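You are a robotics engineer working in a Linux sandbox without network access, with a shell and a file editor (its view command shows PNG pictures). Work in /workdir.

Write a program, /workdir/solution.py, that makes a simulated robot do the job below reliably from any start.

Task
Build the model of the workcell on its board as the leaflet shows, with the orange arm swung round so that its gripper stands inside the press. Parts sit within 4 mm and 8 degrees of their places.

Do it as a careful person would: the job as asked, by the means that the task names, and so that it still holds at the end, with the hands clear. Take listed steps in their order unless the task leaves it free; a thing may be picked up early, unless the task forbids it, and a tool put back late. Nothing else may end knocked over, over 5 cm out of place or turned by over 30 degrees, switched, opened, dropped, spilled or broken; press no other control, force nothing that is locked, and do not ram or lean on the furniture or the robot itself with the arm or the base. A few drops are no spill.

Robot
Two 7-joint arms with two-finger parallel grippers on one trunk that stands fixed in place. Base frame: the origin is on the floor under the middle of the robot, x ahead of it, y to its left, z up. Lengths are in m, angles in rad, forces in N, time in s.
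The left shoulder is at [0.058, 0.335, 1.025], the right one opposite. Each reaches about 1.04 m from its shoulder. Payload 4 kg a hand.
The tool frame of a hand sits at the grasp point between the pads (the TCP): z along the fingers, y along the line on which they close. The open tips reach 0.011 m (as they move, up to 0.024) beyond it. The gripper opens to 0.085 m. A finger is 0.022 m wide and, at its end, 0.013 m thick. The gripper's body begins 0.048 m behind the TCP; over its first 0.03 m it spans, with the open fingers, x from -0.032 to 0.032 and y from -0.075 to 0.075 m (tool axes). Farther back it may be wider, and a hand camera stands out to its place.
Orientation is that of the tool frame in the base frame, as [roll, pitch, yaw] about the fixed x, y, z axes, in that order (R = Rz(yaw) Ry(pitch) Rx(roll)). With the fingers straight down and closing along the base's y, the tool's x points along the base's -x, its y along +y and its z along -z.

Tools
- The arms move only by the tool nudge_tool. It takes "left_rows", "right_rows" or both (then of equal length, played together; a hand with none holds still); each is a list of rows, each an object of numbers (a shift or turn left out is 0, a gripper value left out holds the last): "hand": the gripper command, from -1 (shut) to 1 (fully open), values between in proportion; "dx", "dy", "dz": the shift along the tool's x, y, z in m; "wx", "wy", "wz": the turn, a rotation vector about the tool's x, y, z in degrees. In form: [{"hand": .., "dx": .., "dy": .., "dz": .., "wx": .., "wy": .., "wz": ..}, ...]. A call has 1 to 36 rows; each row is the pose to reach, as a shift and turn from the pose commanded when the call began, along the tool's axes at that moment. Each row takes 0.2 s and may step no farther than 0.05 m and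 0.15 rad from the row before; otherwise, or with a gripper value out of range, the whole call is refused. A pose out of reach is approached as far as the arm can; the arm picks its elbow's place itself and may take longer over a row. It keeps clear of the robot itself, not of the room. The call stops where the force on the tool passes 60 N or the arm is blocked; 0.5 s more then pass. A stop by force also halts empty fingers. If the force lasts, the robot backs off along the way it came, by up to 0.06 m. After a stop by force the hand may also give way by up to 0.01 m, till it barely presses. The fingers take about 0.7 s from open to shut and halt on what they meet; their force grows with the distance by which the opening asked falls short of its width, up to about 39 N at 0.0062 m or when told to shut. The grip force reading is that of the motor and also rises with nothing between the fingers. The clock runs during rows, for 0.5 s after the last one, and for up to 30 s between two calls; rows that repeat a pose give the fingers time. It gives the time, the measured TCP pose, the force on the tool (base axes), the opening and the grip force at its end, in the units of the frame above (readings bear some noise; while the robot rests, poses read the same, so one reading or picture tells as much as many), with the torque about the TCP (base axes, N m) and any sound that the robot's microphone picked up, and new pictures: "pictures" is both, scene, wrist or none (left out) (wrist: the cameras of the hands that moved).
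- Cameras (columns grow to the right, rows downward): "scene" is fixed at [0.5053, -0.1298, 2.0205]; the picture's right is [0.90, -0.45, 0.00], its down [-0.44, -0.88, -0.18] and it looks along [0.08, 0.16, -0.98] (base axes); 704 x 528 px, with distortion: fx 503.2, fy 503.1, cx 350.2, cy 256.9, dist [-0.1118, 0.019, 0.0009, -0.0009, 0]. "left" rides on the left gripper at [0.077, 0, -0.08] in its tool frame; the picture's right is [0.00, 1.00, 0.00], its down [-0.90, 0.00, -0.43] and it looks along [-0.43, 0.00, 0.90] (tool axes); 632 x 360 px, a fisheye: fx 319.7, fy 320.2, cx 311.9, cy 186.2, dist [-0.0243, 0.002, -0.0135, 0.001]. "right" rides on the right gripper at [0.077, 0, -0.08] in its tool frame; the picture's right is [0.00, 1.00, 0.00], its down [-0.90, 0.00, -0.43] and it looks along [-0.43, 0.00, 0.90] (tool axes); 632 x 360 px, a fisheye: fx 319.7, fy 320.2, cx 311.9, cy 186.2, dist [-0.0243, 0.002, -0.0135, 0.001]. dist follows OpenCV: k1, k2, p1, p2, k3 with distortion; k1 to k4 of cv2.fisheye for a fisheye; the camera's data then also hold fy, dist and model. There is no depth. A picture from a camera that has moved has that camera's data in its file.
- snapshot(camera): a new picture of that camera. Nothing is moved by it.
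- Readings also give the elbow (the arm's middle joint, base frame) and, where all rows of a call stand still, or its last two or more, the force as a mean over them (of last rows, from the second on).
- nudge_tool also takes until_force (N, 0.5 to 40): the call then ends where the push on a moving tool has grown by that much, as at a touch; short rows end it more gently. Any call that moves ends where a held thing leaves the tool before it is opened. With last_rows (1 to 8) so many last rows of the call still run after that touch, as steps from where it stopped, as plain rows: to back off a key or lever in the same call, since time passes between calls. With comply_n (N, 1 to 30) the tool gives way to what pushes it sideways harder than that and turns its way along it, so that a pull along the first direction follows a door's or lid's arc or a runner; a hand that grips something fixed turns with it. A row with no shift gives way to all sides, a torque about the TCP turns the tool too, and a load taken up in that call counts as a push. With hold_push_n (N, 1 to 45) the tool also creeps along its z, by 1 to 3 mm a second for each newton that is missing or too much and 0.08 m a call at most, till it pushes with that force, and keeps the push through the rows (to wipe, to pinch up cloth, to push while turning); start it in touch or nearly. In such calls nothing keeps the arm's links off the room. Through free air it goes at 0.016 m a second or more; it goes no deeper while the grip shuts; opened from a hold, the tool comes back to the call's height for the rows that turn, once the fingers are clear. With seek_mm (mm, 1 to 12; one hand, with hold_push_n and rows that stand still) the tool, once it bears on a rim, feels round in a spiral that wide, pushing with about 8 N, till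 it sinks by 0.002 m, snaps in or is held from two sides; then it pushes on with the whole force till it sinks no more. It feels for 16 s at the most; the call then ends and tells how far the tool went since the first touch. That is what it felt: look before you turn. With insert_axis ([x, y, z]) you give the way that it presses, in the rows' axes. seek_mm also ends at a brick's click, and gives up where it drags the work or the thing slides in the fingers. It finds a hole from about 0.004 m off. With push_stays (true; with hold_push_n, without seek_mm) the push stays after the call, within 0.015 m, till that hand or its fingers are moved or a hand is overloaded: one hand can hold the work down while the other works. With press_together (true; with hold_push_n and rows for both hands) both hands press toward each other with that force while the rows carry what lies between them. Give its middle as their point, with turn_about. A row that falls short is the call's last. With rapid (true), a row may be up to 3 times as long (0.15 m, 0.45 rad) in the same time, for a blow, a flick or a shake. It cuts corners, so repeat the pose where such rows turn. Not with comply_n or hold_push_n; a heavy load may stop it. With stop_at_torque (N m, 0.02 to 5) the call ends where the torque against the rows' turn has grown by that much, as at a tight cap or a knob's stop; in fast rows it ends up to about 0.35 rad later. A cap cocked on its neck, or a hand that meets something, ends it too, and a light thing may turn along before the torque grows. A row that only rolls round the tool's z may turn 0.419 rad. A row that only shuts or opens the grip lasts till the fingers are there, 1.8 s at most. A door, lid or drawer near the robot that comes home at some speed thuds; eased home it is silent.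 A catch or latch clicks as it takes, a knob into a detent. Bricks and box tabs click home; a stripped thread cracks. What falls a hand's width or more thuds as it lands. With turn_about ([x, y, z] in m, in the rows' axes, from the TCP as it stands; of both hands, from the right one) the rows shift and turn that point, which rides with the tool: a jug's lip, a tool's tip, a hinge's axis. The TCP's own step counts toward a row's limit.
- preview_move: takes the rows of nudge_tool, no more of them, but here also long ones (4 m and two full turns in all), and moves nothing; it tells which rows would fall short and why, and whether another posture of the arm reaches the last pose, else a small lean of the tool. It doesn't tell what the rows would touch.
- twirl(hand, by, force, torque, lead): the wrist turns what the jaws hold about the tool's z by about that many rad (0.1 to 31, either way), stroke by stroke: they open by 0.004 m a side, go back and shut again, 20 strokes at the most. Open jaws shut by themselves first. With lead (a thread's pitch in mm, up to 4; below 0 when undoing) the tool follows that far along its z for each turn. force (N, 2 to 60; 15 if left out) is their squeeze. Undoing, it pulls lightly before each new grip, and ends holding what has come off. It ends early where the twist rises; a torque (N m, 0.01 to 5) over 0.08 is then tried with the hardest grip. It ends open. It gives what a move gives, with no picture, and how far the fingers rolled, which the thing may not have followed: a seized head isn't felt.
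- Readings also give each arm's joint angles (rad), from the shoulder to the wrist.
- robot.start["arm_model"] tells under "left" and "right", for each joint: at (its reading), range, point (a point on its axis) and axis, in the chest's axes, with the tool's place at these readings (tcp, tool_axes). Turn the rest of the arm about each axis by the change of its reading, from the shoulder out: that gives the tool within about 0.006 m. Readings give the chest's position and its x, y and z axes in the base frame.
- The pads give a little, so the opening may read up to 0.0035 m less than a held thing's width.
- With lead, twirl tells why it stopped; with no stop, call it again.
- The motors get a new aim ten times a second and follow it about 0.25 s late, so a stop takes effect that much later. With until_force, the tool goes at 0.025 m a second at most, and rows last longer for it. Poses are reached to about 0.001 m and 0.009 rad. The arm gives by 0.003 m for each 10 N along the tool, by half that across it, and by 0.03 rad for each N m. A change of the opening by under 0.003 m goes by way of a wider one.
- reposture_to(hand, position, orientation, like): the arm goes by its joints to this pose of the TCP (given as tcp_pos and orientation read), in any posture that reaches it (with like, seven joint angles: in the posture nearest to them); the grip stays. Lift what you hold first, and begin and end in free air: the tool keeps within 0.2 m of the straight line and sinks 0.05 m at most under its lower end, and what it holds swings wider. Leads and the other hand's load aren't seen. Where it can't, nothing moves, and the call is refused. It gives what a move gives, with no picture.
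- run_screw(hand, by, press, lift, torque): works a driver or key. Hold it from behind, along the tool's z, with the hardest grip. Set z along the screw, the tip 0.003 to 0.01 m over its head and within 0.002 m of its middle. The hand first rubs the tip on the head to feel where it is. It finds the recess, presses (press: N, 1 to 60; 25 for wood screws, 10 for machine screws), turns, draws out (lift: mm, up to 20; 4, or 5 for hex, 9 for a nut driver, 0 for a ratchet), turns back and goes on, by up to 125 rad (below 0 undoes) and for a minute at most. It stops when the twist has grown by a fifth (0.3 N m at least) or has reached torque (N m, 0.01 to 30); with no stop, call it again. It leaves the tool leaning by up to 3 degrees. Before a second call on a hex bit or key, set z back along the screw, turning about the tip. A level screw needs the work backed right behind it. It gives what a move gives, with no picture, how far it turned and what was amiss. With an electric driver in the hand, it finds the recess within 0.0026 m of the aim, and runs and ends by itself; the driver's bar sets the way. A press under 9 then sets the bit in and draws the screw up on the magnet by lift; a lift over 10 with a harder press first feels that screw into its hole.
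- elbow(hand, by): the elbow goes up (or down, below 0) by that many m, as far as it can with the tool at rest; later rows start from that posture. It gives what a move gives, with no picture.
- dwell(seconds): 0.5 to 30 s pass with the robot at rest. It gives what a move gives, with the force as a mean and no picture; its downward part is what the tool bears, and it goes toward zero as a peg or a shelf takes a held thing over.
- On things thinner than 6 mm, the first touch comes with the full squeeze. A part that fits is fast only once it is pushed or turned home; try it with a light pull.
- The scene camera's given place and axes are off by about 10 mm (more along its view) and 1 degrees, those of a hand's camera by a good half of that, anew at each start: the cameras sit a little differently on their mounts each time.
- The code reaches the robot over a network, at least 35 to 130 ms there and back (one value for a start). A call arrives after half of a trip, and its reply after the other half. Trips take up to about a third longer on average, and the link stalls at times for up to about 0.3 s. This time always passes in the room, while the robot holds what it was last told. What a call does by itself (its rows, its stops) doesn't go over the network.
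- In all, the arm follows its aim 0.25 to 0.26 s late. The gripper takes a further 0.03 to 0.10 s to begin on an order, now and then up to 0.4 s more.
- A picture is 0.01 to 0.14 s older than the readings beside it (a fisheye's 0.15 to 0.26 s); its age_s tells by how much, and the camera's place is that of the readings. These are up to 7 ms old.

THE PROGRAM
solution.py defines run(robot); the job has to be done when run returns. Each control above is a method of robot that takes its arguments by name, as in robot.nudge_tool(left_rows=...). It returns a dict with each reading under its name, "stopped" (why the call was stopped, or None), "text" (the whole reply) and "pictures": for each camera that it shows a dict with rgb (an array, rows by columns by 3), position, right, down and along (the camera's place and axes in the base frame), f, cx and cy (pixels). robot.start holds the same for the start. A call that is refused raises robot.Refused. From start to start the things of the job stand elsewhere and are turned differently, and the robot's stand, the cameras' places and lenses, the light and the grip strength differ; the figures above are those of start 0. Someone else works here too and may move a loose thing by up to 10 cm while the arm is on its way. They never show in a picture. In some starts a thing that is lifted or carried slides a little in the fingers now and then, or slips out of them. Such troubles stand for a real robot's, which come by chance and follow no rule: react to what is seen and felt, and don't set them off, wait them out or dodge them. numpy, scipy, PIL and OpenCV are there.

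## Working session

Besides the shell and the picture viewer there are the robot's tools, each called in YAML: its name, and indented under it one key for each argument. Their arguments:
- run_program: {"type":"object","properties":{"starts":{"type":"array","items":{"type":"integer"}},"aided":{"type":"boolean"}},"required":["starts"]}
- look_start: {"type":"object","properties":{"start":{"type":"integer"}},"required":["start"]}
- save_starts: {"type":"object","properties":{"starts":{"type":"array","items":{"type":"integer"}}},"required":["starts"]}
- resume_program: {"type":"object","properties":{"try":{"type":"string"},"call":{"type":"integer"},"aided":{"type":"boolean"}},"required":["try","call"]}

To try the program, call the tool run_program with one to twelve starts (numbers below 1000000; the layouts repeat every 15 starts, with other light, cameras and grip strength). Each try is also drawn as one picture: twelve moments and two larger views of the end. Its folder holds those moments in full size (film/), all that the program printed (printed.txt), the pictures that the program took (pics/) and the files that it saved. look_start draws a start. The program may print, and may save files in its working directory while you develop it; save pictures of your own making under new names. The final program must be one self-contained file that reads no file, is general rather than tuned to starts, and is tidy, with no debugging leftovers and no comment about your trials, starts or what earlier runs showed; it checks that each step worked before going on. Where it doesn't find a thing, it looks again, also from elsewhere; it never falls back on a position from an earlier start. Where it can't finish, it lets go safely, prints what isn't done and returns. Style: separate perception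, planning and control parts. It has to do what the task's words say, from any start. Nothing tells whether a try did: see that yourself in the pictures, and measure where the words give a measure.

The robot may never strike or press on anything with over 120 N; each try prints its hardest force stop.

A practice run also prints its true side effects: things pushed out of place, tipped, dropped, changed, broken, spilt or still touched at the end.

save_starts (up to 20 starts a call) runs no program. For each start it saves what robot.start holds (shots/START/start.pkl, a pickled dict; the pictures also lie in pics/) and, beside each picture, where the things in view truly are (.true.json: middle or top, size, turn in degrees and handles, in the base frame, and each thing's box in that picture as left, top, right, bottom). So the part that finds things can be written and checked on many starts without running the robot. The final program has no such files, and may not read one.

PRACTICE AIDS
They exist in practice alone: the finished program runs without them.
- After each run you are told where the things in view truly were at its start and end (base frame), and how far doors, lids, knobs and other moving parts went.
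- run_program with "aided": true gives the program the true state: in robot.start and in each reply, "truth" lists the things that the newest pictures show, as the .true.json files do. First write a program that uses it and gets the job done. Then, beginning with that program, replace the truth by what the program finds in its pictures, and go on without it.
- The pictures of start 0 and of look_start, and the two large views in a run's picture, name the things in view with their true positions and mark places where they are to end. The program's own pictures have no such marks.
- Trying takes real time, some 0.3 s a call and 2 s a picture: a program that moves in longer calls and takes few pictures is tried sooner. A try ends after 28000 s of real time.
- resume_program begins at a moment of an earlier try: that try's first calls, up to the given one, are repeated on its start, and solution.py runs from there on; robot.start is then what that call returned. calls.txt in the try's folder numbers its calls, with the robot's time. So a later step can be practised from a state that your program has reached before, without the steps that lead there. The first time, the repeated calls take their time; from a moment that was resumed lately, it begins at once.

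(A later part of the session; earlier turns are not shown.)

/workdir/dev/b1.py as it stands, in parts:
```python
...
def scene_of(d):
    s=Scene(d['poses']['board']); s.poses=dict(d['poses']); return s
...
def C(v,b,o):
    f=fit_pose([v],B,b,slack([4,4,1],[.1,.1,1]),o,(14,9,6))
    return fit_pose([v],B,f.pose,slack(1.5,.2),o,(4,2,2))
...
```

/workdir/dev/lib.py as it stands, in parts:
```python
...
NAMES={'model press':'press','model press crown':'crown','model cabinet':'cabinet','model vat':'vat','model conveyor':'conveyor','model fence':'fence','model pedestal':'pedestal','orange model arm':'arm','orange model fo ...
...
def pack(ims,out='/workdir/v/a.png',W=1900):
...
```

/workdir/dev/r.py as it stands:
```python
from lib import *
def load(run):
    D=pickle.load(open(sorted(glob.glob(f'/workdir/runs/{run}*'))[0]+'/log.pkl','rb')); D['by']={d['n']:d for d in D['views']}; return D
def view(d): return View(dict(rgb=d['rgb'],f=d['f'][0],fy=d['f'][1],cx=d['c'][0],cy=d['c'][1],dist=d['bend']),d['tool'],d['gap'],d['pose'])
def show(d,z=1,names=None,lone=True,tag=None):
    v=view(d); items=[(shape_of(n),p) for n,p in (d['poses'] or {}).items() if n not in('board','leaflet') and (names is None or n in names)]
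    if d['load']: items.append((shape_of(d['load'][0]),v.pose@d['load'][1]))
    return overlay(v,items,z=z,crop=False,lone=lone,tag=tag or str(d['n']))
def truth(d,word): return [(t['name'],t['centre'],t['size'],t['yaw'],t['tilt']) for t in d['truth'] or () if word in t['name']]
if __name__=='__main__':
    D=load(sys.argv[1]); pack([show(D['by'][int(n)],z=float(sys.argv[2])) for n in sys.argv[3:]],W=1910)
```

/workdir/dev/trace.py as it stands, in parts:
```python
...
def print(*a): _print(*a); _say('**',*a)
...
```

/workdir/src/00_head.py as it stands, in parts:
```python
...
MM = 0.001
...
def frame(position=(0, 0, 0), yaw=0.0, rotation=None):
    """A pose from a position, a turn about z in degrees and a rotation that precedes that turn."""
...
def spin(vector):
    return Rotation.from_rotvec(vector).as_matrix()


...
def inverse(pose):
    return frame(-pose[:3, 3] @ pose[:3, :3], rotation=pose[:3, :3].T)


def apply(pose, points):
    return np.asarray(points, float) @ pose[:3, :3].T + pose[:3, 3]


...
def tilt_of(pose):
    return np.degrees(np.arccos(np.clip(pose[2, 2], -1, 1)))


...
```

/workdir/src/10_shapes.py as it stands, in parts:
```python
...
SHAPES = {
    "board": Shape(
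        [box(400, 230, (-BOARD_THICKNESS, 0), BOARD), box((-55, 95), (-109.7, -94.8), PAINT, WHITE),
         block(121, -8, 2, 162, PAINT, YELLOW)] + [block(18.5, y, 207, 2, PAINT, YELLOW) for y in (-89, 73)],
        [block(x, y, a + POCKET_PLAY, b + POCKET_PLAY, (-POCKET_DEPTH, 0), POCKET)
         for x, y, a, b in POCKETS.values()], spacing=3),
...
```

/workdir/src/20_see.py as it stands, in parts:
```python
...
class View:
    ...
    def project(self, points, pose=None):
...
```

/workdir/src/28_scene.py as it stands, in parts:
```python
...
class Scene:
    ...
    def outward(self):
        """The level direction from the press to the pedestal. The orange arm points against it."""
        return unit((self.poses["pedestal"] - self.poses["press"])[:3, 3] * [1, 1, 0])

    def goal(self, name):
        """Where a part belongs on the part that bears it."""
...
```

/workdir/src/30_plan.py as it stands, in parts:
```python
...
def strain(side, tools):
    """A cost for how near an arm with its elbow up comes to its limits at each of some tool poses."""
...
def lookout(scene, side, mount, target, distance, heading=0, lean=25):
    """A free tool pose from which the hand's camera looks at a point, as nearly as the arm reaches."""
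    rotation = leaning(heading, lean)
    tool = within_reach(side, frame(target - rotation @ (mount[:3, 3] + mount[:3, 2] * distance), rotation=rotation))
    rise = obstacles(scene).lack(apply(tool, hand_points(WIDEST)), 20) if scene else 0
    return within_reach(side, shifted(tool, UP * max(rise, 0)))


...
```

View /workdir/v/a.png

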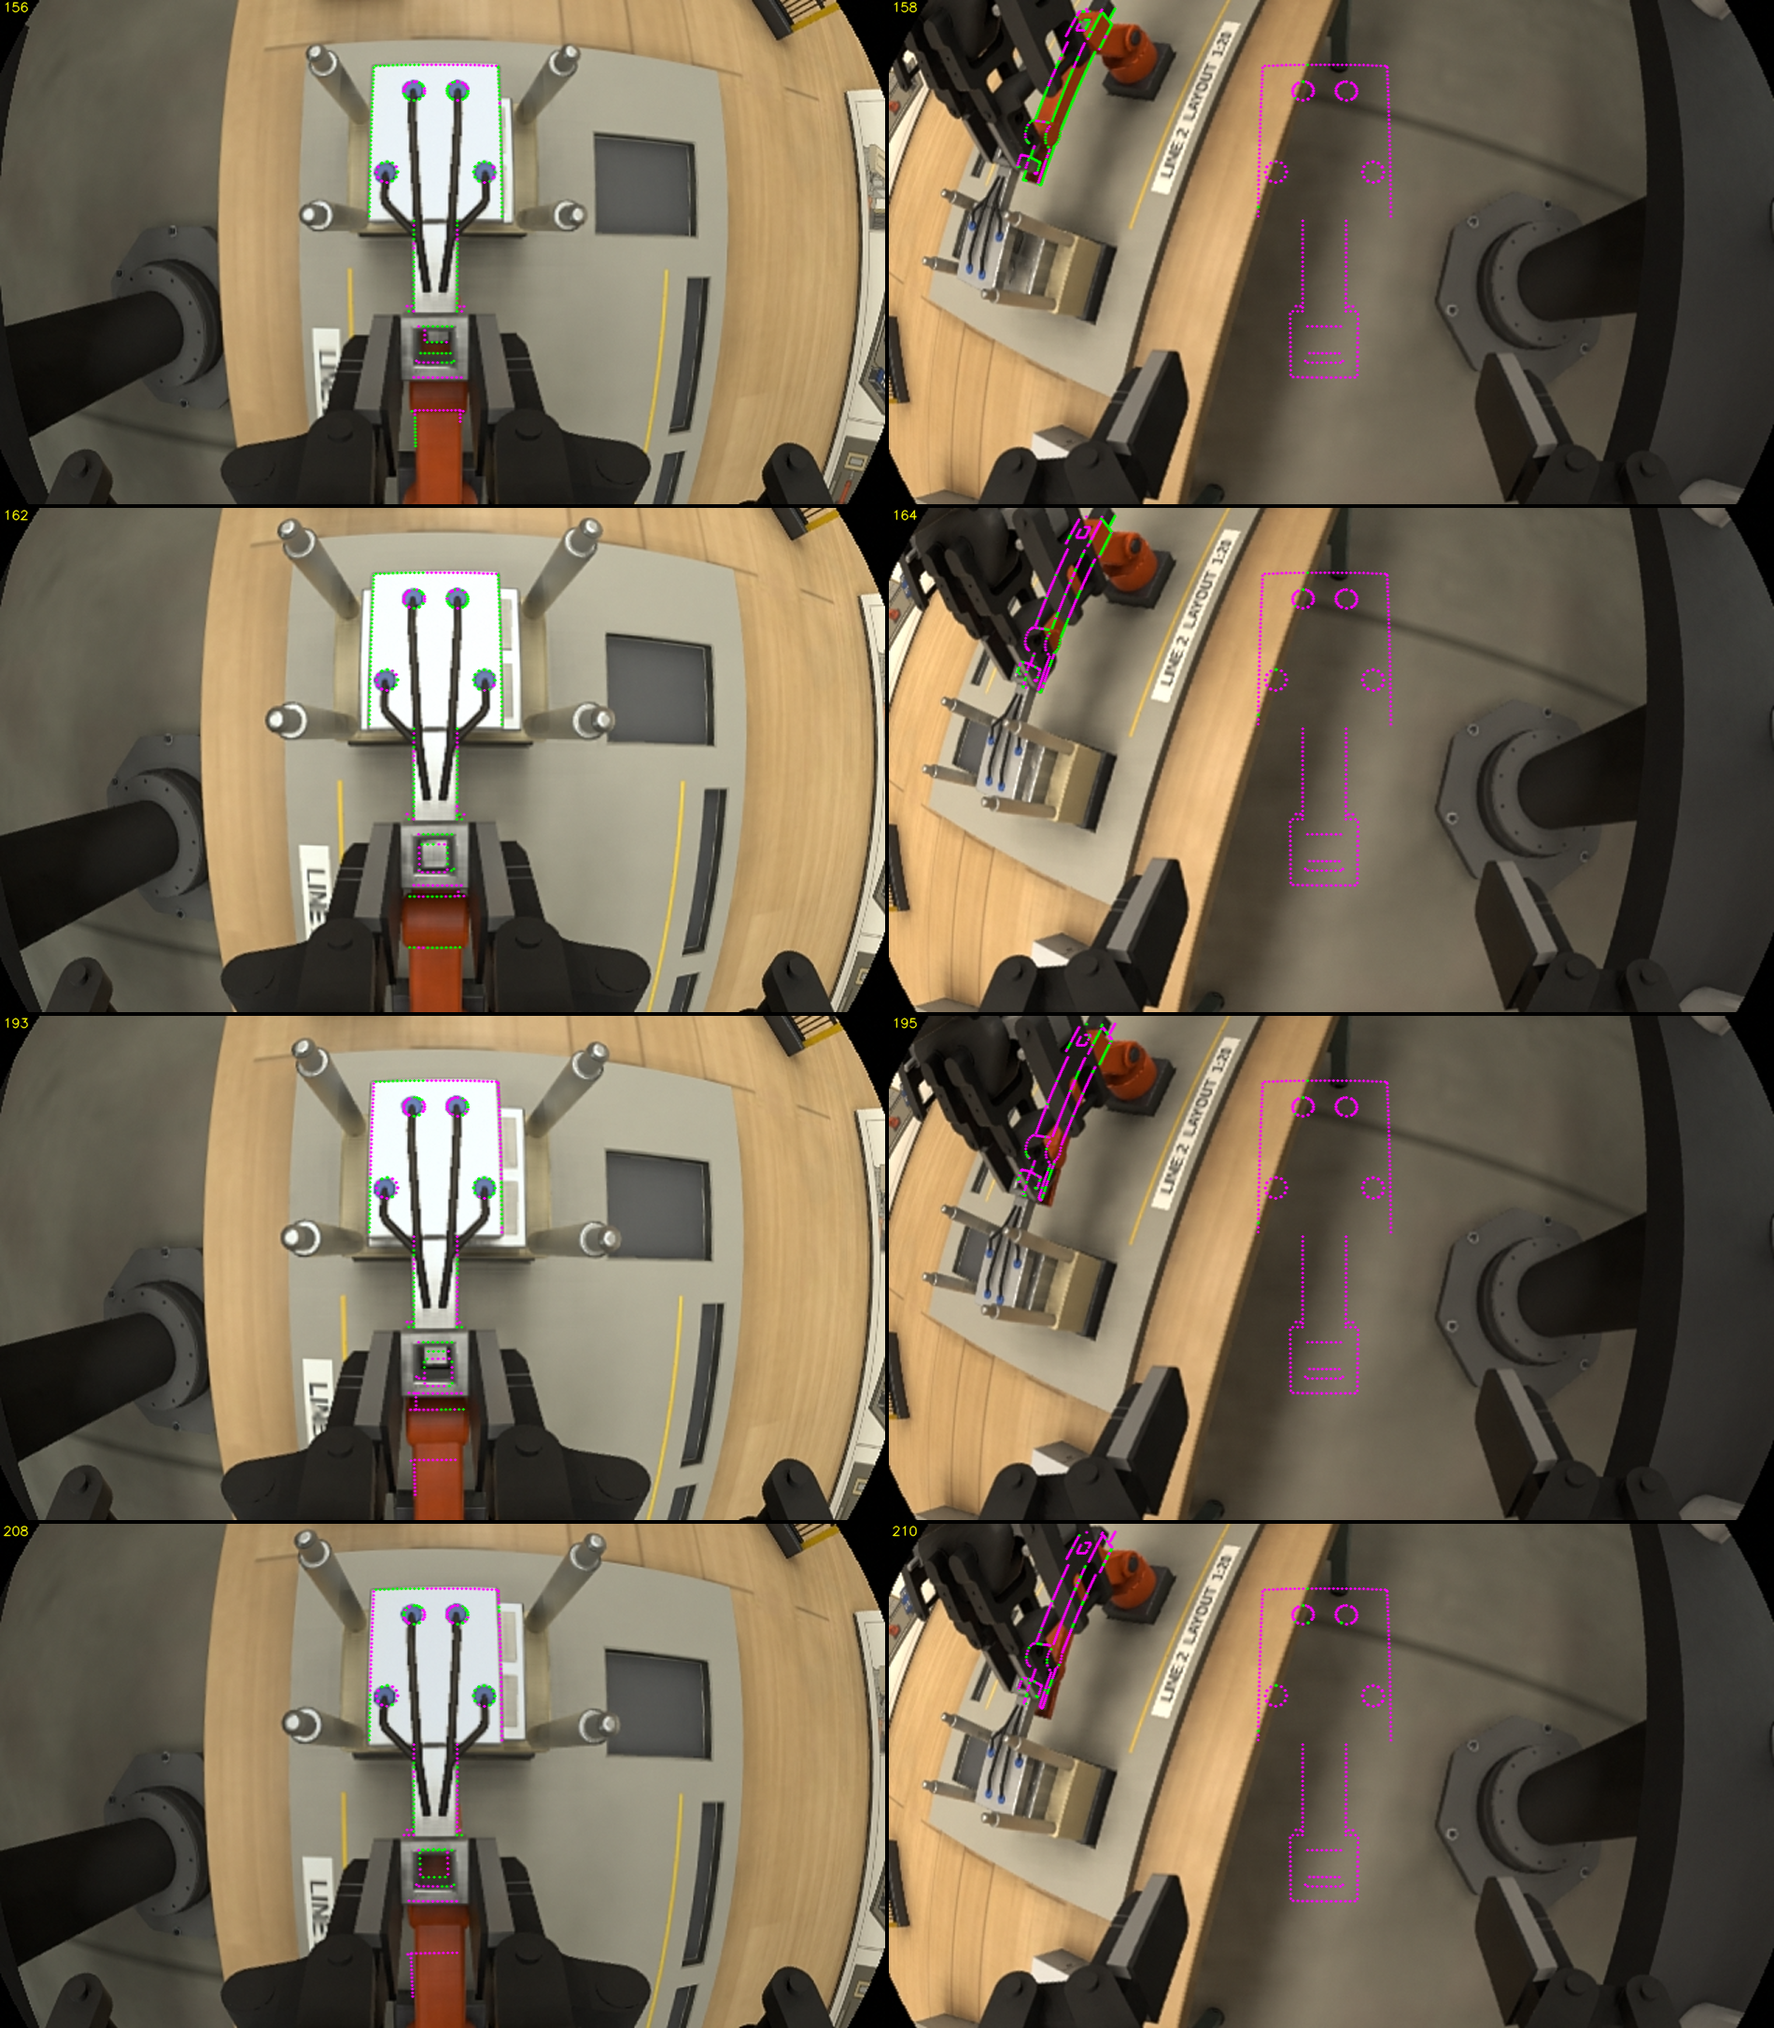

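```bash
cd /workdir && for r in runs/020_start2 runs/020_start36 runs/020_start37 runs/020_start38; do echo == $r; grep -E -A14 "VARIANT" $r/trace.txt | grep -E "VARIANT|is_home|until_force|seated tool" | head -24 | cut -c1-170; done; grep -E "PLAN gripper" runs/02*/trace.txt runs/018*/trace.txt runs/013*/trace.txt runs/012*/trace.txt | cut -c1-150
```

```text
== runs/020_start2
[155 250.7] VARIANT 0 0
[156 257.7]   call {'until_force': 4} [639.  177.6 853.3] F [0.2, -0.3, 0.3] M [0.0, -0.01, 0.02] gap 0.0179 
[157 258.5]   call {'until_force': 4} [639.  176.6 852.1] F [-1.1, 0.5, 0.7] M [-0.01, 0.02, 0.0] gap 0.0179 
[161 260.7]  is_home True true rel [-0.36 -1.   -0.09] 4
[171 271.8]  seated tool [641.06 176.55 857.63]
[171 271.8] VARIANT 1.5 0
[172 278.4]   call {'until_force': 4} [638.6 178.2 853.9] F [-0.1, -0.2, 1.0] M [-0.05, -0.01, 0.04] gap 0.0179 
[173 279.1]   call {'until_force': 4} [638.8 178.8 855.5] F [0.5, -0.6, -0.5] M [-0.03, 0.0, -0.01] gap 0.0179 
[177 281.4]  is_home True true rel [-0.11  0.    0.56] 3
[192 298.4]  seated tool [637.14 177.45 860.89]
[192 298.4] VARIANT -1 0
[193 305.0]   call {'until_force': 4} [637.1 175.9 856.7] F [0.0, 0.8, 1.0] M [0.03, 0.0, 0.02] gap 0.0179 
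[197 307.2]  is_home True true rel [-0.65 -0.06  6.5 ] 12
[207 318.9]  seated tool [635.81 176.24 860.43]
[207 318.9] VARIANT -3.5 0
[208 325.7]   call {'until_force': 4} [636.  174.  857.2] F [-0.1, 0.7, -0.5] M [0.0, 0.02, 0.01] gap 0.0179 
[209 326.6]   call {'until_force': 4} [636.  173.8 858. ] F [-0.8, 0.0, -0.2] M [-0.03, 0.01, 0.0] gap 0.0179 
[213 328.8]  is_home True true rel [ 4.1  -0.27 11.58] 17
[223 340.3]  seated tool [636.05 176.12 861.02]
[223 340.3] VARIANT 0 1
[224 347.3]   call {'until_force': 4} [636.7 178.1 856.6] F [-0.6, -0.2, -0.4] M [-0.06, -0.01, 0.0] gap 0.0179 
[225 348.1]   call {'until_force': 4} [637.9 174.7 856.2] F [-0.7, -0.2, -0.4] M [0.0, -0.02, 0.02] gap 0.0179 
[229 350.4]  is_home False true rel [ 1.73  0.84 14.31] 18
[239 362.1]  seated tool [636.58 178.17 860.29]
== runs/020_start36
[158 255.0] VARIANT 0 0
[159 262.0]   call {'until_force': 4} [639.3 176.3 851.6] F [0.3, -1.2, 0.9] M [0.01, -0.02, -0.02] gap 0.018 
[160 262.8]   call {'until_force': 4} [639.6 175.9 851.9] F [-0.6, 1.1, 0.0] M [-0.01, 0.01, 0.0] gap 0.018 
[164 264.9]  is_home True true rel [-0.23 -1.    0.5 ] 4
[174 276.6]  seated tool [638.97 173.02 856.15]
[174 276.6] VARIANT 1.5 0
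[175 283.0]   call {'until_force': 4} [638.1 176.6 851.9] F [1.3, -0.4, -0.3] M [-0.02, 0.02, 0.02] gap 0.018 
[176 284.0]   call {'until_force': 4} [638.1 175.  851.7] F [-0.4, -0.3, -0.8] M [-0.03, -0.02, 0.03] gap 0.018 
[180 286.1]  is_home True true rel [-1.17 -0.05 -0.39] 3
[190 297.4]  seated tool [639.08 173.68 854.87]
[190 297.4] VARIANT -1 0
[191 304.0]   call {'until_force': 4} [637.6 176.6 853.3] F [-0.3, 2.1, 2.5] M [0.07, -0.04, 0.04] gap 0.018 stopped in row 17 (right hand): touch
[195 306.1]  is_home False true rel [ 0.52  0.47 11.09] 10
[205 317.4]  seated tool [637.56 173.39 854.73]
[205 317.4] VARIANT -3.5 0
[206 323.8]   call {'until_force': 4} [637.5 172.7 855.3] F [0.5, 1.0, 2.0] M [0.03, 0.02, -0.01] gap 0.018 stopped in row 19 (right hand): touch
[210 326.0]  is_home False true rel [ 8.88 -0.6  12.46] 11
[220 337.1]  seated tool [637.87 175.1  855.71]
[220 337.1] VARIANT 0 1
[221 344.7]   call {'until_force': 4} [637.9 175.2 851. ] F [0.0, 0.0, 1.1] M [-0.03, 0.01, 0.04] gap 0.018 
[222 345.4]   call {'until_force': 4} [639.3 175.1 851.2] F [0.2, 0.2, 0.1] M [0.0, 0.02, -0.01] gap 0.018 
[226 347.6]  is_home True true rel [-0.13 -0.07  1.1 ] 4
[236 359.2]  seated tool [637.21 174.04 855.2 ]
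[236 359.2] VARIANT 0 -3.5
== runs/020_start37
[182 309.0] VARIANT 0 0
[183 315.7]   call {'until_force': 4} [639.4 176.1 852.3] F [-0.2, -1.0, -0.7] M [0.0, 0.02, -0.02] gap 0.0181 
[184 316.5]   call {'until_force': 4} [639.3 176.2 852.2] F [-0.8, 0.2, 0.0] M [0.0, 0.01, 0.02] gap 0.0181 
[188 318.9]  is_home True true rel [-0.24 -0.06  0.5 ] 4
[198 331.7]  seated tool [638.53 175.5  855.1 ]
[198 331.7] VARIANT 1.5 0
[199 338.6]   call {'until_force': 4} [639.4 178.4 851.6] F [0.1, 0.4, -0.6] M [-0.03, -0.01, -0.01] gap 0.0181 
[200 339.4]   call {'until_force': 4} [640.2 177.7 852.1] F [0.5, -1.2, 0.3] M [-0.04, 0.01, -0.02] gap 0.0181 
[204 341.7]  is_home True true rel [-1.23 -1.    0.57] 4
[214 353.2]  seated tool [639.84 175.64 855.21]
[214 353.2] VARIANT -1 0
[215 359.8]   call {'until_force': 4} [639.6 177.  851.2] F [-0.1, -0.4, -0.3] M [-0.01, 0.0, -0.01] gap 0.0181 
[216 360.6]   call {'until_force': 4} [639.4 175.1 852.4] F [-0.3, -0.3, -0.6] M [-0.03, 0.02, -0.01] gap 0.0181 
[220 362.9]  is_home True true rel [30.1   5.36 63.48] 56
[230 374.9]  seated tool [639.46 175.43 855.85]
[230 374.9] VARIANT -3.5 0
[231 382.6]   call {'until_force': 4} [639.  175.2 851.9] F [-0.2, -0.2, -0.6] M [-0.01, 0.01, -0.01] gap 0.0181 
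[232 383.6]   call {'until_force': 4} [639.5 173.9 851.6] F [0.8, -0.2, -0.3] M [0.01, 0.02, 0.02] gap 0.0181 
[236 386.0]  is_home False true rel [31.22  5.22 61.83] 56
[246 397.7]  seated tool [638.79 176.83 853.36]
[246 397.7] VARIANT 0 1
[247 404.8]   call {'until_force': 4} [641.1 175.1 851.3] F [0.4, -0.6, -0.8] M [-0.01, 0.01, -0.03] gap 0.0181 
[251 407.1]  is_home True true rel [29.31  6.36 62.87] 56
[261 418.1]  seated tool [638.73 175.67 854.01]
== runs/020_start38
[203 326.4] VARIANT 0 0
[204 333.2]   call {'until_force': 4} [639.6 177.5 850.3] F [0.1, 1.4, 0.1] M [-0.03, 0.01, 0.02] gap 0.0182 
[205 333.9]   call {'until_force': 4} [639.8 175.2 850.6] F [-0.7, 0.0, 1.2] M [0.02, 0.02, 0.02] gap 0.0182 
[209 336.1]  is_home True true rel [-0.46  0.   -0.55] 5
[219 346.9]  seated tool [639.69 176.61 852.37]
[219 346.9] VARIANT 1.5 0
[220 353.6]   call {'until_force': 4} [639.3 178.9 849.2] F [-0.7, -0.9, 0.9] M [0.01, 0.0, 0.02] gap 0.0182 
[221 354.3]   call {'until_force': 4} [640.1 177.4 849.7] F [-0.3, -0.3, 0.7] M [0.02, 0.01, 0.02] gap 0.0182 
[225 356.4]  is_home True true rel [-0.44  0.6   1.39] 6
[235 368.0]  seated tool [641.05 175.55 852.73]
[235 368.0] VARIANT -1 0
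[236 374.6]   call {'until_force': 4} [640.2 175.9 849. ] F [0.7, 0.1, 0.5] M [-0.01, 0.01, -0.03] gap 0.0182 
[240 376.7]  is_home True true rel [-0.46  0.   -0.55] 5
[250 387.5]  seated tool [640.6  176.   852.66]
[250 387.5] VARIANT -3.5 0
[251 394.2]   call {'until_force': 4} [639.  175.4 851.5] F [-0.2, 2.0, 3.2] M [0.08, 0.01, 0.0] gap 0.0182 stopped in row 20 (right hand): touch
[255 396.3]  is_home False true rel [ 7.66 -0.4  11.49] 12
[270 412.5]  seated tool [639.36 175.46 852.87]
[270 412.5] VARIANT 0 1
[271 419.6]   call {'until_force': 4} [640.6 177.6 849.6] F [0.0, 0.3, 1.7] M [-0.04, 0.01, 0.0] gap 0.0182 
[272 420.5]   call {'until_force': 4} [641.9 176.  850.2] F [0.2, 0.5, 1.3] M [-0.02, 0.02, -0.02] gap 0.0182 
[276 422.7]  is_home True true rel [-0.34  0.6   2.39] 6
[286 434.1]  seated tool [640.63 175.29 851.95]
[286 434.1] VARIANT 0 -3.5
runs/020_start2/trace.txt:[134 222.2] PLAN gripper right c1.6 w18 s[0. 0. 8.] tw0 lean25 h88>90 r689>710 final True
runs/020_start36/trace.txt:[136 219.2] PLAN gripper right c5.2 w18 s[0. 0. 8.] tw-20 lean25 h91>90 r723>714 final True
runs/020_start37/trace.txt:[160 272.5] PLAN gripper right c3.3 w18 s[0. 0. 8.] tw0 lean25 h78>90 r642>713 final True
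runs/020_start37/trace.txt:[319 507.1] PLAN gripper left c0.5 w18 s[0. 0. 8.] tw0 lean9 h90>90 r631>623 final True
runs/020_start37/trace.txt:[340 549.3] PLAN gripper left c0.8 w18 s[0. 0. 8.] tw0 lean-0 h-103>-90 r707>609 final True
runs/020_start37/trace.txt:[570 833.6] PLAN gripper left c0.8 w18 s[0. 0. 8.] tw0 lean0 h78>90 r705>609 final True
runs/020_start38/trace.txt:[180 292.2] PLAN gripper right c3.1 w18 s[0. 0. 8.] tw-10 lean25 h81>90 r670>712 final True
runs/020_start38/trace.txt:[422 623.0] PLAN gripper left c0.5 w18 s[0. 0. 8.] tw0 lean9 h90>90 r611>622 final True
runs/020_start38/trace.txt:[443 660.5] PLAN gripper left c0.7 w18 s[0. 0. 8.] tw0 lean0 h-99>-90 r701>607 final True
runs/020_start38/trace.txt:[675 914.6] PLAN gripper left c0.8 w18 s[0. 0. 8.] tw0 lean-0 h81>90 r698>607 final True
runs/020_start38/trace.txt:[699 990.5] PLAN gripper right c2.3 w18 s[0. 0. 8.] tw0 lean-25 h-101>-90 r540>710 final True
runs/020_start38/trace.txt:[920 1286.9] PLAN gripper left c3.8 w18 s[0. 0. 8.] tw0 lean0 h-101>-90 r703>607 final True
runs/018_start19/trace.txt:[146 246.6] PLAN gripper right c3.2 w18 s[0. 0. 8.] tw0 lean25 h86>90 r683>715 final True
runs/018_start2/trace.txt:[136 226.9] PLAN gripper right c1.9 w18 s[0. 0. 8.] tw0 lean25 h88>90 r689>713 final True
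runs/018_start33/trace.txt:[139 236.0] PLAN gripper right c5.2 w18 s[0. 0. 8.] tw-20 lean20 h78>90 r689>726 final True
runs/018_start35/trace.txt:[134 220.6] PLAN gripper right c8.3 w18 s[0. 0. 8.] tw-20 lean25 h78>90 r674>714 final True
runs/013_start19/trace.txt:[244 387.3] PLAN gripper right c1.7 w18 s[0. 0. 8.] tw0 lean25 h86>90 r683>712 final True
runs/013_start19/trace.txt:[302 463.1] PLAN gripper right c2.7 w18 s[0. 0. 8.] tw0 lean-20 h-93>-90 r684>730 final True
runs/013_start2/trace.txt:[269 463.6] PLAN gripper right c1.6 w18 s[0. 0. 8.] tw0 lean25 h88>90 r690>712 final True
runs/013_start26/trace.txt:[245 399.1] PLAN gripper right c6.1 w18 s[0. 0. 8.] tw0 lean-5 h117>30 r719>535 final False
runs/013_start31/trace.txt:[242 432.5] PLAN gripper right c5.0 w18 s[0. 0. 8.] tw-20 lean25 h88>90 r726>711 final True
runs/012_start12/trace.txt:[243 478.8] PLAN gripper right c7.0 w18 s[0. 0. 8.] tw0 lean15 h-66>-90 r717>661 final False
runs/012_start12/trace.txt:[271 547.3] PLAN gripper right c2.1 w18 s[0. 0. 8.] tw0 lean20 h90>90 r628>728 final True
runs/012_start14/trace.txt:[279 532.2] PLAN gripper right c1.9 w18 s[0. 0. 8.] tw0 lean25 h92>90 r715>714 final True
```

```bash
cd /workdir/dev && cat > t2.py <<'E'
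from b1 import *
D=load('020_start36'); d=D['by'][158]; s=scene_of(d); v=view(d); G=s.goal('gripper'); print(G[:3,3])
for side,sign in (('left',1),('right',-1)):
  M=D['mounts'][side]
  for off in ((-0.18,0.04),(-0.18,0.09),(-0.15,0.05)):
   for h in (45,60,75):
    row=[]
    for lean in (50,60,70):
        cam=G[:3,3]+[off[0],sign*off[1],0.05]
        T=lookout(s,side,M,cam,0,-sign*h,lean); C=T@M; v.pose=C
        pts=apply(s.poses['forearm'],np.array([(-102,0,0),(0,0,16),(-170,0,0)])*MM); px=v.project(pts)
        r=C[:3,3]-G[:3,3]
        row.append(f"l{lean} st{strain(side,T):.1f} el{np.degrees(np.arctan2(r[2],np.hypot(*r[:2]))):.0f} px{px.round().astype(int).ravel()}")
    print(side,off,h,' | '.join(row))
E
python t2.py
```

```text
[0.64 0.18 0.82]
left (-0.18, 0.04) 45 l50 stinf el41 px[173  93 272   4 106 154] | l60 stinf el40 px[172 141 272  55 103 198] | l70 stinf el41 px[175 198 273 116 106 250]
left (-0.18, 0.04) 60 l50 stinf el41 px[122 131 200  22  72 208] | l60 stinf el40 px[120 176 201  70  67 249] | l70 stinf el41 px[123 230 204 130  68 296]
left (-0.18, 0.04) 75 l50 stinf el41 px[ 82 182 133  55  53 270] | l60 stinf el40 px[ 78 223 134 100  45 308] | l70 stinf el41 px[ 80 272 138 155  45 349]
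left (-0.18, 0.09) 45 l50 stinf el38 px[225  56 316 -17 156 111] | l60 stinf el38 px[226 106 316  34 155 159] | l70 stinf el39 px[228 166 316  95 158 215]
left (-0.18, 0.09) 60 l50 stinf el38 px[165  83 239  -9 110 154] | l60 stinf el38 px[165 131 240  41 108 198] | l70 stinf el39 px[168 188 243 101 110 250]
left (-0.18, 0.09) 75 l50 st2.0 el38 px[112 124 166  16  76 206] | l60 stinf el38 px[111 168 168  63  71 248] | l70 stinf el39 px[114 221 171 120  72 295]
left (-0.15, 0.05) 45 l50 stinf el45 px[204 105 307  13 131 171] | l60 stinf el45 px[203 155 307  64 128 217] | l70 stinf el46 px[205 214 307 126 130 271]
left (-0.15, 0.05) 60 l50 stinf el45 px[155 137 236  22 100 219] | l60 stinf el45 px[153 184 236  72  94 263] | l70 stinf el46 px[155 240 238 133  96 312]
left (-0.15, 0.05) 75 l50 st1.8 el45 px[114 179 168  48  82 274] | l60 stinf el45 px[110 224 169  95  74 315] | l70 stinf el46 px[113 276 173 153  74 360]
right (-0.18, 0.04) 45 l50 stinf el39 px[440  66 566 136 366  26] | l60 stinf el38 px[440 115 569 175 366  77] | l70 stinf el39 px[438 174 564 224 366 139]
right (-0.18, 0.04) 60 l50 stinf el39 px[497 101 602 201 434  45] | l60 stinf el38 px[498 147 607 235 433  94] | l70 stinf el39 px[495 203 604 278 431 154]
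right (-0.18, 0.04) 75 l50 stinf el39 px[544 150 619 273 495  79] | l60 stinf el38 px[547 192 627 304 496 125] | l70 stinf el39 px[544 242 626 339 492 180]
right (-0.18, 0.09) 45 l50 stinf el36 px[386  32 511  87 320   2] | l60 stinf el35 px[386  82 512 131 321  53] | l70 stinf el37 px[384 144 508 186 322 115]
right (-0.18, 0.09) 60 l50 stinf el36 px[452  55 561 139 394  11] | l60 stinf el35 px[451 103 564 178 393  62] | l70 stinf el37 px[448 162 559 228 392 122]
right (-0.18, 0.09) 75 l50 stinf el36 px[510  93 596 202 463  37] | l60 stinf el35 px[511 138 602 238 462  84] | l70 stinf el37 px[507 192 599 281 459 142]
right (-0.15, 0.05) 45 l50 stinf el43 px[407  77 545 154 332  36] | l60 stinf el42 px[408 127 548 195 332  87] | l70 stinf el44 px[406 189 544 246 333 150]
right (-0.15, 0.05) 60 l50 stinf el43 px[463 105 578 213 398  47] | l60 stinf el42 px[464 153 584 251 398  97] | l70 stinf el44 px[462 211 581 296 397 158]
right (-0.15, 0.05) 75 l50 st2.4 el43 px[511 145 594 280 461  73] | l60 stinf el42 px[514 190 603 315 461 121] | l70 stinf el44 px[511 244 601 354 458 179]
```

```bash
cd /workdir && grep -n -A32 "def _slip_on" runs/019_start2/solution.py | cut -c1-170 | head -50; grep -n -A14 "def stands_still" runs/019_start2/solution.py | cut -c1-170; tail -22 runs/019_start2/solution.py | cut -c1-170; grep -E "VARIANT|still|rel" runs/019_*/trace.txt | cut -c1-150 | head -50
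```

```text
1593:    def _slip_on(self, arm, seated, depth, witness):
1594-        """Lowers the gripper onto its peg. A miss is not felt, since the orange arm yields, but it can be seen."""
1595-        seated, joint = shifted(seated, -0.7 * MM * self.scene.outward()), JOINTS["gripper"]
1596-        arm.move([shifted(seated, UP * (depth + 1.5 * MM)), shifted(seated, UP * depth / 3)], 0.002, until_force=3)
1597-        views, hand = self._behold(arm, witness)
1598-        load = [(self.load.shape, self.load.seen_from(views[0].pose)), *hand]
1599-        if not self.scene.stands_still(joint.base, joint.place, views, load):
1600-            return False
1601-        arm.move([shifted(arm.tool, UP * (seated[2, 3] - 3 * MM - arm.tool[2, 3]))], 0.0015, until_force=2.5)
1602-        return True
1603-
1604-    def _insert(self, arm, transfer, witness):
1605-        """Puts the load into its place; where it catches, lifts it and lines it up anew."""
1606-        name, depth = transfer.name, JOINTS[transfer.name].depth * MM
1607-        for number, twist in enumerate(np.degrees(np.array([0, 0, 1, -1, 2, -2]) * 0.7 * MM / self.load.shape.radius)):
1608-            seated = self._line_up(arm, transfer, witness, depth + 3 * MM, twist)
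1609-            if name == "gripper":
1610-                entered = self._slip_on(arm, seated, depth, witness)
1611-            else:
1612-                entered = self._push_in(arm, seated, depth, seek=number > 0)
1613-            if arm.gap < transfer.grip.width / 2:
1614-                raise Trouble("it has left the hand")
1615-            if entered:
1616-                return
1617-            if not arm.move([shifted(arm.tool, UP * (seated[2, 3] + depth + 8 * MM - arm.tool[2, 3]))], 0.005):
1618-                raise Trouble(arm.stopped)
1619-        raise Trouble("it does not go in")
1620-
1621-    def _swing(self, arm):
1622-        """With the gripper on its peg and still in hand, swings the orange arm to the middle of the press."""
1623-        aside = np.cross(UP, self.scene.outward())
1624-        miss = (self.scene.poses["press"] - self.scene.goal("gripper"))[:3, 3] @ aside
1625-        if abs(miss) > MM:
837:    def stands_still(self, name, spot, views, load):
838-        """Whether a spot on a part (mm, in its frame) still shows about where it was."""
839-        fit, spot = self.refit(name, views, slack(3, 2), (8, 5, 3, 2, 2), load), np.array(spot) * MM
840-        return fit.support > 0.5 and np.linalg.norm(apply(fit.pose, spot) - apply(self.poses[name], spot)) < 5.5 * MM
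841-
842-    def check(self, name, views, load=()):
843-        """Measures a part at its goal, where it may also sit high or askew. True if it is well seated."""
844-        shape, joint, others = shape_of(name), JOINTS[name], self.things(name) + list(load)
845-        seat = self.nearest_goal(name, self.poses.pop(name, self.poses["board"]))
846-        self.fitted.discard(name)
847-        seat = seat @ frame(rotation=spin([0, -np.radians(SAGS.get(name, 0)), 0]))
848-        views = best_views(views, shape, seat, others, 3)
849-        stiffness = slack([1.5, 1.5, 1], [0.5, 1, 2], seat[:3, :3]) if name in SAGS else slack([1.5, 1.5, 0.5], [0.2, 0.2, 2])
850-        best = fit_pose(views, shape, seat, stiffness, others, (6, 4, 2, 2))
851-        if best.support < 0.85:
    return frame(t['centre'],t['yaw'],spin([0,-np.radians(t['tilt']),0]))@frame(-SHAPES[name].middle)
_ins=Builder._insert
def _insert(s,arm,transfer,witness):
    if transfer.name!='gripper': return _ins(s,arm,transfer,witness)
    depth=0.0126; o=s.scene.outward(); rob=arm.robot
    for by,bx,follow in ((0,0,0),(1.5,0,0),(3,0,0),(-2.5,0,0),(0.7,2.5,0),(0.7,0,2)):
        seated=s._line_up(arm,transfer,witness,depth+3*MM)
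        seated=shifted(seated,(-by*o+bx*np.cross(UP,o))*MM); _say('VARIANT',by,bx,follow)
        last=arm.tool
        for h in (14.5,9,6,3,0,-3):
            p=shifted(seated,UP*h*MM-o*follow*MM*np.clip((9-h)/6,0,1))
            ok=arm.move([moved(arm.tool,step_between(last,p),arm.tool[:3,3])],0.002); last=p
            if h>10: continue
            r=rob.dwell(seconds=0.5); rob.snapshot(camera=witness.side)
            try:
                F,G=_tp('forearm'),_tp('gripper'); d=(inverse(F@frame((-.093,0,.0042)))@G)[:3,3]*1e3
                _say('X',h,'rel',d.round(1),'tilts',round(tilt_of(F)),round(tilt_of(G)),'F',r[arm.side+'_force'])
            except Exception as e: _say('X',h,e)
            if np.linalg.norm(r[arm.side+'_force'])>5: break
        arm.move([shifted(arm.tool,UP*(seated[2,3]+depth+8*MM-arm.tool[2,3]))],0.004)
    return _ins(s,arm,transfer,witness)
Builder._insert=_insert
runs/019_start2/trace.txt:[172 278.0] VARIANT 0 0 0
runs/019_start2/trace.txt:[176 283.9] X 9 rel [ 0.6 -1.  11.4] tilts 5 3 F [-0.2, 0.7, 0.2]
runs/019_start2/trace.txt:[179 286.1] X 6 rel [ 0.5 -0.1 10.3] tilts 6 3 F [-0.5, 0.4, 2.0]
runs/019_start2/trace.txt:[182 288.2] X 3 rel [ 0.5 -0.1 10.2] tilts 8 3 F [0.1, 1.8, 1.3]
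runs/019_start2/trace.txt:[185 290.3] X 0 rel [-0.3 -1.  -0.5] tilts 4 3 F [0.2, 0.5, -0.2]
runs/019_start2/trace.txt:[188 292.6] X -3 rel [-0.4  0.9  0.4] tilts 5 3 F [0.1, 1.1, 1.3]
runs/019_start2/trace.txt:[198 301.8] VARIANT 1.5 0 0
runs/019_start2/trace.txt:[202 306.8] X 9 rel [-0.5  1.  11.5] tilts 4 3 F [0.9, -1.0, 0.2]
runs/019_start2/trace.txt:[205 308.9] X 6 rel [0.3 0.9 8.5] tilts 4 3 F [0.4, -0.7, -0.3]
runs/019_start2/trace.txt:[208 311.2] X 3 rel [0.1 0.9 5.5] tilts 4 3 F [-0.5, -0.9, 0.3]
runs/019_start2/trace.txt:[211 313.3] X 0 rel [-0.   0.9  3.5] tilts 4 3 F [0.5, -0.2, -0.6]
runs/019_start2/trace.txt:[214 315.4] X -3 rel [-0.3  0.9 -0.5] tilts 4 3 F [-0.5, -0.6, -0.6]
runs/019_start2/trace.txt:[224 325.6] VARIANT 3 0 0
runs/019_start2/trace.txt:[228 331.5] X 9 rel [-3.2  0.  13.7] tilts 6 3 F [-0.2, -0.1, 1.9]
runs/019_start2/trace.txt:[231 334.4] X 6 rel [0.3 0.  7.5] tilts 4 3 F [0.6, -1.0, 0.0]
runs/019_start2/trace.txt:[234 337.2] X 3 rel [0.2 0.  7.4] tilts 6 3 F [-0.4, -0.5, 0.5]
runs/019_start2/trace.txt:[237 339.4] X 0 rel [-0.1 -0.1  4.4] tilts 6 3 F [1.0, -0.5, -0.7]
runs/019_start2/trace.txt:[240 341.5] X -3 rel [-0.4 -0.1  3.3] tilts 7 3 F [0.0, 0.7, 1.1]
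runs/019_start2/trace.txt:[250 352.3] VARIANT -2.5 0 0
runs/019_start2/trace.txt:[254 358.3] X 9 rel [ 3.8 -0.1 13. ] tilts 6 3 F [0.7, 0.8, 0.1]
runs/019_start2/trace.txt:[257 360.4] X 6 rel [ 6.8 -0.2 12.4] tilts 8 3 F [-0.4, -0.4, 2.3]
runs/019_start2/trace.txt:[260 362.5] X 3 rel [ 6.7 -0.2 11.2] tilts 9 3 F [0.3, 1.3, 1.4]
runs/019_start2/trace.txt:[263 364.6] X 0 rel [ 7.9 -0.2 12.5] tilts 12 3 F [-0.2, 2.9, 2.5]
runs/019_start2/trace.txt:[266 366.7] X -3 rel [ 8.8 -0.2 12.1] tilts 13 3 F [0.5, 2.4, 4.0]
runs/019_start2/trace.txt:[276 376.9] VARIANT 0.7 2.5 0
runs/019_start2/trace.txt:[280 382.4] X 9 rel [ 0.7  2.9 12.4] tilts 5 3 F [-0.6, 1.3, 0.5]
runs/019_start2/trace.txt:[283 384.5] X 6 rel [ 1.8  2.9 12.1] tilts 7 3 F [1.2, 0.6, 1.0]
runs/019_start2/trace.txt:[286 386.6] X 3 rel [ 5.9  2.8 12.3] tilts 9 3 F [0.1, -0.1, 0.4]
runs/019_start2/trace.txt:[289 388.7] X 0 rel [ 7.7  2.  11.7] tilts 11 3 F [0.1, 1.2, 1.2]
runs/019_start2/trace.txt:[292 390.8] X -3 rel [ 7.8  2.  12.3] tilts 13 3 F [0.2, 1.9, 2.4]
runs/019_start2/trace.txt:[302 401.2] VARIANT 0.7 0 2
runs/019_start2/trace.txt:[306 407.2] X 9 rel [-0.7 -1.   8.6] tilts 3 3 F [0.5, 0.2, 0.3]
runs/019_start2/trace.txt:[309 409.2] X 6 rel [-0.7  0.   7.6] tilts 4 3 F [0.4, 0.1, 0.3]
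runs/019_start2/trace.txt:[312 411.4] X 3 rel [-0.9  0.   6.5] tilts 5 3 F [-0.6, -0.7, -0.3]
runs/019_start2/trace.txt:[315 413.6] X 0 rel [-0.1  0.   3.4] tilts 5 3 F [0.1, -0.8, 0.5]
runs/019_start2/trace.txt:[318 415.6] X -3 rel [-0.4  0.   0.4] tilts 5 3 F [-0.9, -0.7, 0.2]
runs/019_start2/trace.txt:[333 432.1]   fit refit stands_still forearm 0.87/78 [ 1.11 -0.18 -1.35  0.51 -0.16  0.77]
runs/019_start2/trace.txt:[333 432.1]  stands_still True
runs/019_start35/trace.txt:[155 250.7] VARIANT 0 0 0
runs/019_start35/trace.txt:[159 256.4] X 9 rel [ 0.3 -0.1 10.9] tilts 3 2 F [0.1, -0.7, -0.8]
runs/019_start35/trace.txt:[162 258.4] X 6 rel [ 0.2 -0.1  8. ] tilts 3 2 F [-0.4, -0.4, 0.0]
runs/019_start35/trace.txt:[165 260.6] X 3 rel [ 0.  -0.1  5. ] tilts 3 2 F [-0.4, -0.5, -0.3]
runs/019_start35/trace.txt:[168 262.6] X 0 rel [-1.1 -0.   2. ] tilts 3 2 F [0.6, 0.4, -0.7]
runs/019_start35/trace.txt:[171 264.7] X -3 rel [-0.3 -1.   0.9] tilts 4 2 F [-0.2, 0.7, -0.2]
runs/019_start35/trace.txt:[186 281.1] VARIANT 1.5 0 0
runs/019_start35/trace.txt:[190 286.2] X 9 rel [-0.6  1.  11. ] tilts 3 2 F [-0.2, 0.6, -0.5]
runs/019_start35/trace.txt:[193 288.3] X 6 rel [ 0.3 -0.1  9.9] tilts 4 2 F [-0.3, -0.8, 1.3]
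runs/019_start35/trace.txt:[196 290.4] X 3 rel [-0.9 -0.   7. ] tilts 4 2 F [-0.4, -1.6, 0.0]
runs/019_start35/trace.txt:[199 292.4] X 0 rel [-1.1  1.   4. ] tilts 4 2 F [-0.2, -0.3, 0.2]
runs/019_start35/trace.txt:[202 294.4] X -3 rel [-0.3  0.   3.8] tilts 6 2 F [-0.2, 0.6, 1.2]
```

```bash
cd /workdir/dev && cat >> r.py <<'E'
def tp(d,name):
    t=[t for t in d['truth'] if NAMES.get(t['name'])==name][0]
    return frame(t['centre'],t['yaw'],spin([0,-np.radians(t['tilt']),0]))@frame(-SHAPES[name].middle)
E
cat > t3.py <<'E'
from b1 import *
J=frame((-.093,0,.0042))
for run in ('018_start19','018_start2','018_start35','019_start2','019_start35','020_start2','020_start36','020_start37','020_start38'):
    D=load(run); k=0; out=[]
    for d in D['views']:
        if d['load'] and d['load'][0]=='gripper' and d['gap']<0.03 and 'forearm' in d['poses']:
            try: F,G=tp(d,'forearm'),tp(d,'gripper')
            except Exception: continue
            L=d['pose']@d['load'][1]; P=d['poses']['forearm']
            out.append(f"{d['n']} peg err {((P@J)-(F@J))[:3,3]*1e3} tilt {tilt_of(P):.1f}/{tilt_of(F):.0f}  load err {(L-G)[:3,3]*1e3} {tilt_of(L):.1f}/{tilt_of(G):.0f} rel {(inverse(F@J)@G)[:3,3]*1e3}")
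    print(run); print('\n'.join(out[:3]))
E
python t3.py
```

```text
018_start19
161 peg err [ 0.21  0.4  -0.35] tilt 3.7/3  load err [-0.1  -1.16 -0.87] 3.7/4 rel [-0.64 -1.   27.22]
166 peg err [ 0.   -0.14 -0.51] tilt 3.7/3  load err [-0.1  -1.07 -1.12] 3.7/4 rel [ 0.88 -0.4  18.13]
171 peg err [ 0.09 -4.27  8.94] tilt 3.8/9  load err [ 0.37 -0.61 -1.64] 3.7/4 rel [ 8.14 -1.   13.6 ]
018_start2
150 peg err [ 0.35  0.25 -0.86] tilt 2.8/3  load err [ 1.11  0.16 -2.99] 2.8/3 rel [ 1.41 -1.   29.52]
155 peg err [-0.06  0.27 -1.41] tilt 3.1/3  load err [ 0.38 -0.56 -2.53] 2.8/3 rel [ 0.78 -1.   17.54]
160 peg err [-0.18 -0.76  6.36] tilt 3.0/8  load err [ 0.56 -0.21 -3.17] 2.7/3 rel [ 4.99  0.   13.62]
018_start35
148 peg err [ 0.5  -0.07  0.69] tilt 2.7/3  load err [ 0.14 -0.16 -1.76] 2.7/3 rel [ 2.35  0.6  28.47]
153 peg err [ 0.62 -0.22 -0.21] tilt 2.9/3  load err [-0.07  0.76 -2.18] 2.7/3 rel [ 1.78  0.   17.48]
158 peg err [-0.31 -2.27  7.44] tilt 3.0/8  load err [ 0.63  0.53 -1.9 ] 2.6/3 rel [ 7.97 -0.81 13.2 ]
019_start2
165 peg err [0.06 0.55 0.28] tilt 2.5/3  load err [ 0.75  0.2  -1.23] 2.4/2 rel [-0.7   1.   29.03]
170 peg err [-0.37  1.04 -0.97] tilt 3.0/3  load err [ 0.27  0.3  -1.08] 3.3/3 rel [-0.22  0.   17.59]
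191 peg err [ 1.64  0.93 -0.86] tilt 3.0/3  load err [ 0.27  0.12 -1.21] 3.3/3 rel [ 0.88 -0.06 19.53]
019_start35
148 peg err [ 0.04 -0.29  0.37] tilt 2.6/3  load err [-0.44 -0.48 -2.02] 2.8/2 rel [ 3.26 -1.1  28.82]
153 peg err [-0.73 -0.45 -0.38] tilt 2.6/3  load err [-0.1  -0.49 -1.61] 2.9/2 rel [ 0.64 -1.06 16.94]
174 peg err [-1.51 -0.48 -0.32] tilt 2.5/3  load err [-0.23 -0.71 -2.14] 2.3/2 rel [ 0.88 -1.   20.93]
020_start2
148 peg err [-0.5  -0.34  0.08] tilt 2.4/3  load err [-0.29  0.08 -2.48] 2.3/2 rel [ 3.24  1.   27.82]
153 peg err [-1.58 -0.74 -0.85] tilt 2.7/3  load err [-0.3  -0.47 -2.39] 2.4/2 rel [ 1.72 -1.   17.89]
159 peg err [-1.46 -0.54  0.83] tilt 2.8/4  load err [-0.   -0.39 -2.87] 2.3/2 rel [-0.36 -1.   -0.09]
020_start36
151 peg err [ 0.6   0.68 -1.43] tilt 3.5/3  load err [ 0.34 -0.44 -2.84] 3.5/3 rel [ 1.28 -1.06 27.52]
156 peg err [ 0.25 -0.19 -2.13] tilt 3.6/3  load err [ 1.03 -0.57 -3.56] 3.5/3 rel [ 0.75 -1.06 17.54]
162 peg err [-0.6  -0.6   0.19] tilt 3.4/4  load err [ 0.7  -0.23 -3.45] 3.5/3 rel [-0.23 -1.    0.5 ]
020_start37
175 peg err [ 0.34  0.22 -0.87] tilt 3.3/3  load err [ 0.26  0.09 -2.4 ] 3.2/3 rel [ 2.24 -0.08 26.47]
180 peg err [ 0.39 -0.06 -0.74] tilt 3.2/3  load err [-0.37 -0.43 -2.11] 3.2/3 rel [ 0.79  0.94 17.53]
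186 peg err [-0.73  0.36  1.42] tilt 3.1/4  load err [ 0.03  0.58 -2.2 ] 3.3/3 rel [-0.24 -0.06  0.5 ]
020_start38
196 peg err [-0.26 -0.59 -0.59] tilt 3.3/3  load err [ 0.21 -1.29 -0.88] 3.5/3 rel [ 1.25  0.   26.52]
201 peg err [ 0.5  -1.08 -1.42] tilt 3.6/3  load err [ 1.1  -1.25 -0.8 ] 3.4/3 rel [-0.32 -1.   15.59]
207 peg err [ 0.55 -0.62  1.54] tilt 3.6/5  load err [ 0.12 -1.15 -0.85] 3.3/3 rel [-0.46  0.   -0.55]
```

```bash
cd /workdir/dev && cat > t4.py <<'E'
from b1 import *
J=frame((-.093,0,.0042))
for run in ('018_start19','018_start2','018_start35','019_start2','019_start35','020_start2','020_start36','020_start37','020_start38'):
    D=load(run); out=[]
    for d in D['views']:
        if d['load'] and d['load'][0]=='gripper' and d['gap']<0.03 and 'forearm' in d['poses']:
            try: F,G,A,P=[tp(d,n) for n in ('forearm','gripper','arm','pedestal')]
            except Exception: continue
            rel=(inverse(F@J)@G)[:3,3]*1e3
            if rel[2]<14.2: out.append(f"{d['n']}:F{tilt_of(F):.0f}A{tilt_of(A):.0f}P{tilt_of(P):.0f}({rel[0]:.0f},{rel[2]:.0f})")
    print(run,' '.join(out))
ims=[]
for run,ns in (('018_start19',(166,171)),('018_start2',(155,160)),('019_start2',(331,)),('020_start2',(159,195)),('020_start38',(207,238,253))):
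    D=load(run)
    for n in ns:
        d=D['by'].get(n) or D['by'].get(n+1); v=view(d); c=v.project(apply(d['pose']@d['load'][1],[0,0,0.0125])).astype(int)
        im=cv2.resize(v.rgb[c[1]-30:c[1]+110,c[0]-45:c[0]+45],None,fx=4,fy=4,interpolation=cv2.INTER_CUBIC); cv2.putText(im,f'{run[2:]} {n}',(3,14),0,0.5,(255,255,0),1); ims.append(im)
pack(ims)
E
python t4.py
```

```text
018_start19 171:F9A5P3(8,14)
018_start2 160:F8A3P2(5,14) 175:F7A3P1(1,12)
018_start35 158:F8A4P2(8,13) 173:F8A3P2(4,14) 188:F6A2P0(0,10)
019_start2 331:F4A2P0(-1,6)
019_start35 319:F3A1P0(-1,5)
020_start2 159:F4A2P0(-0,-0) 175:F3A2P0(-0,-0) 180:F0A2P0(0,2) 185:F6A2P0(2,13) 195:F12A1P0(-0,8) 211:F17A2P0(4,12)
020_start36 162:F4A2P0(-0,1) 178:F3A2P0(-0,-0) 193:F10A3P1(1,11) 208:F11A5P4(8,13) 224:F4A1P0(-0,1) 239:F11A7P5(9,11) 255:F3A2P0(-0,0) 271:F4A1P0(-0,2)
020_start37 186:F4A2P0(-0,1) 202:F4A2P1(-1,1) 207:F0A2P0(0,1)
020_start38 207:F5A2P0(-0,-1) 223:F6A3P1(-0,1) 238:F5A2P0(-0,-1) 253:F12A7P4(8,11) 274:F6A2P0(-0,2) 279:F0A1P0(0,1) 290:F20A2P0(-1,14)
```

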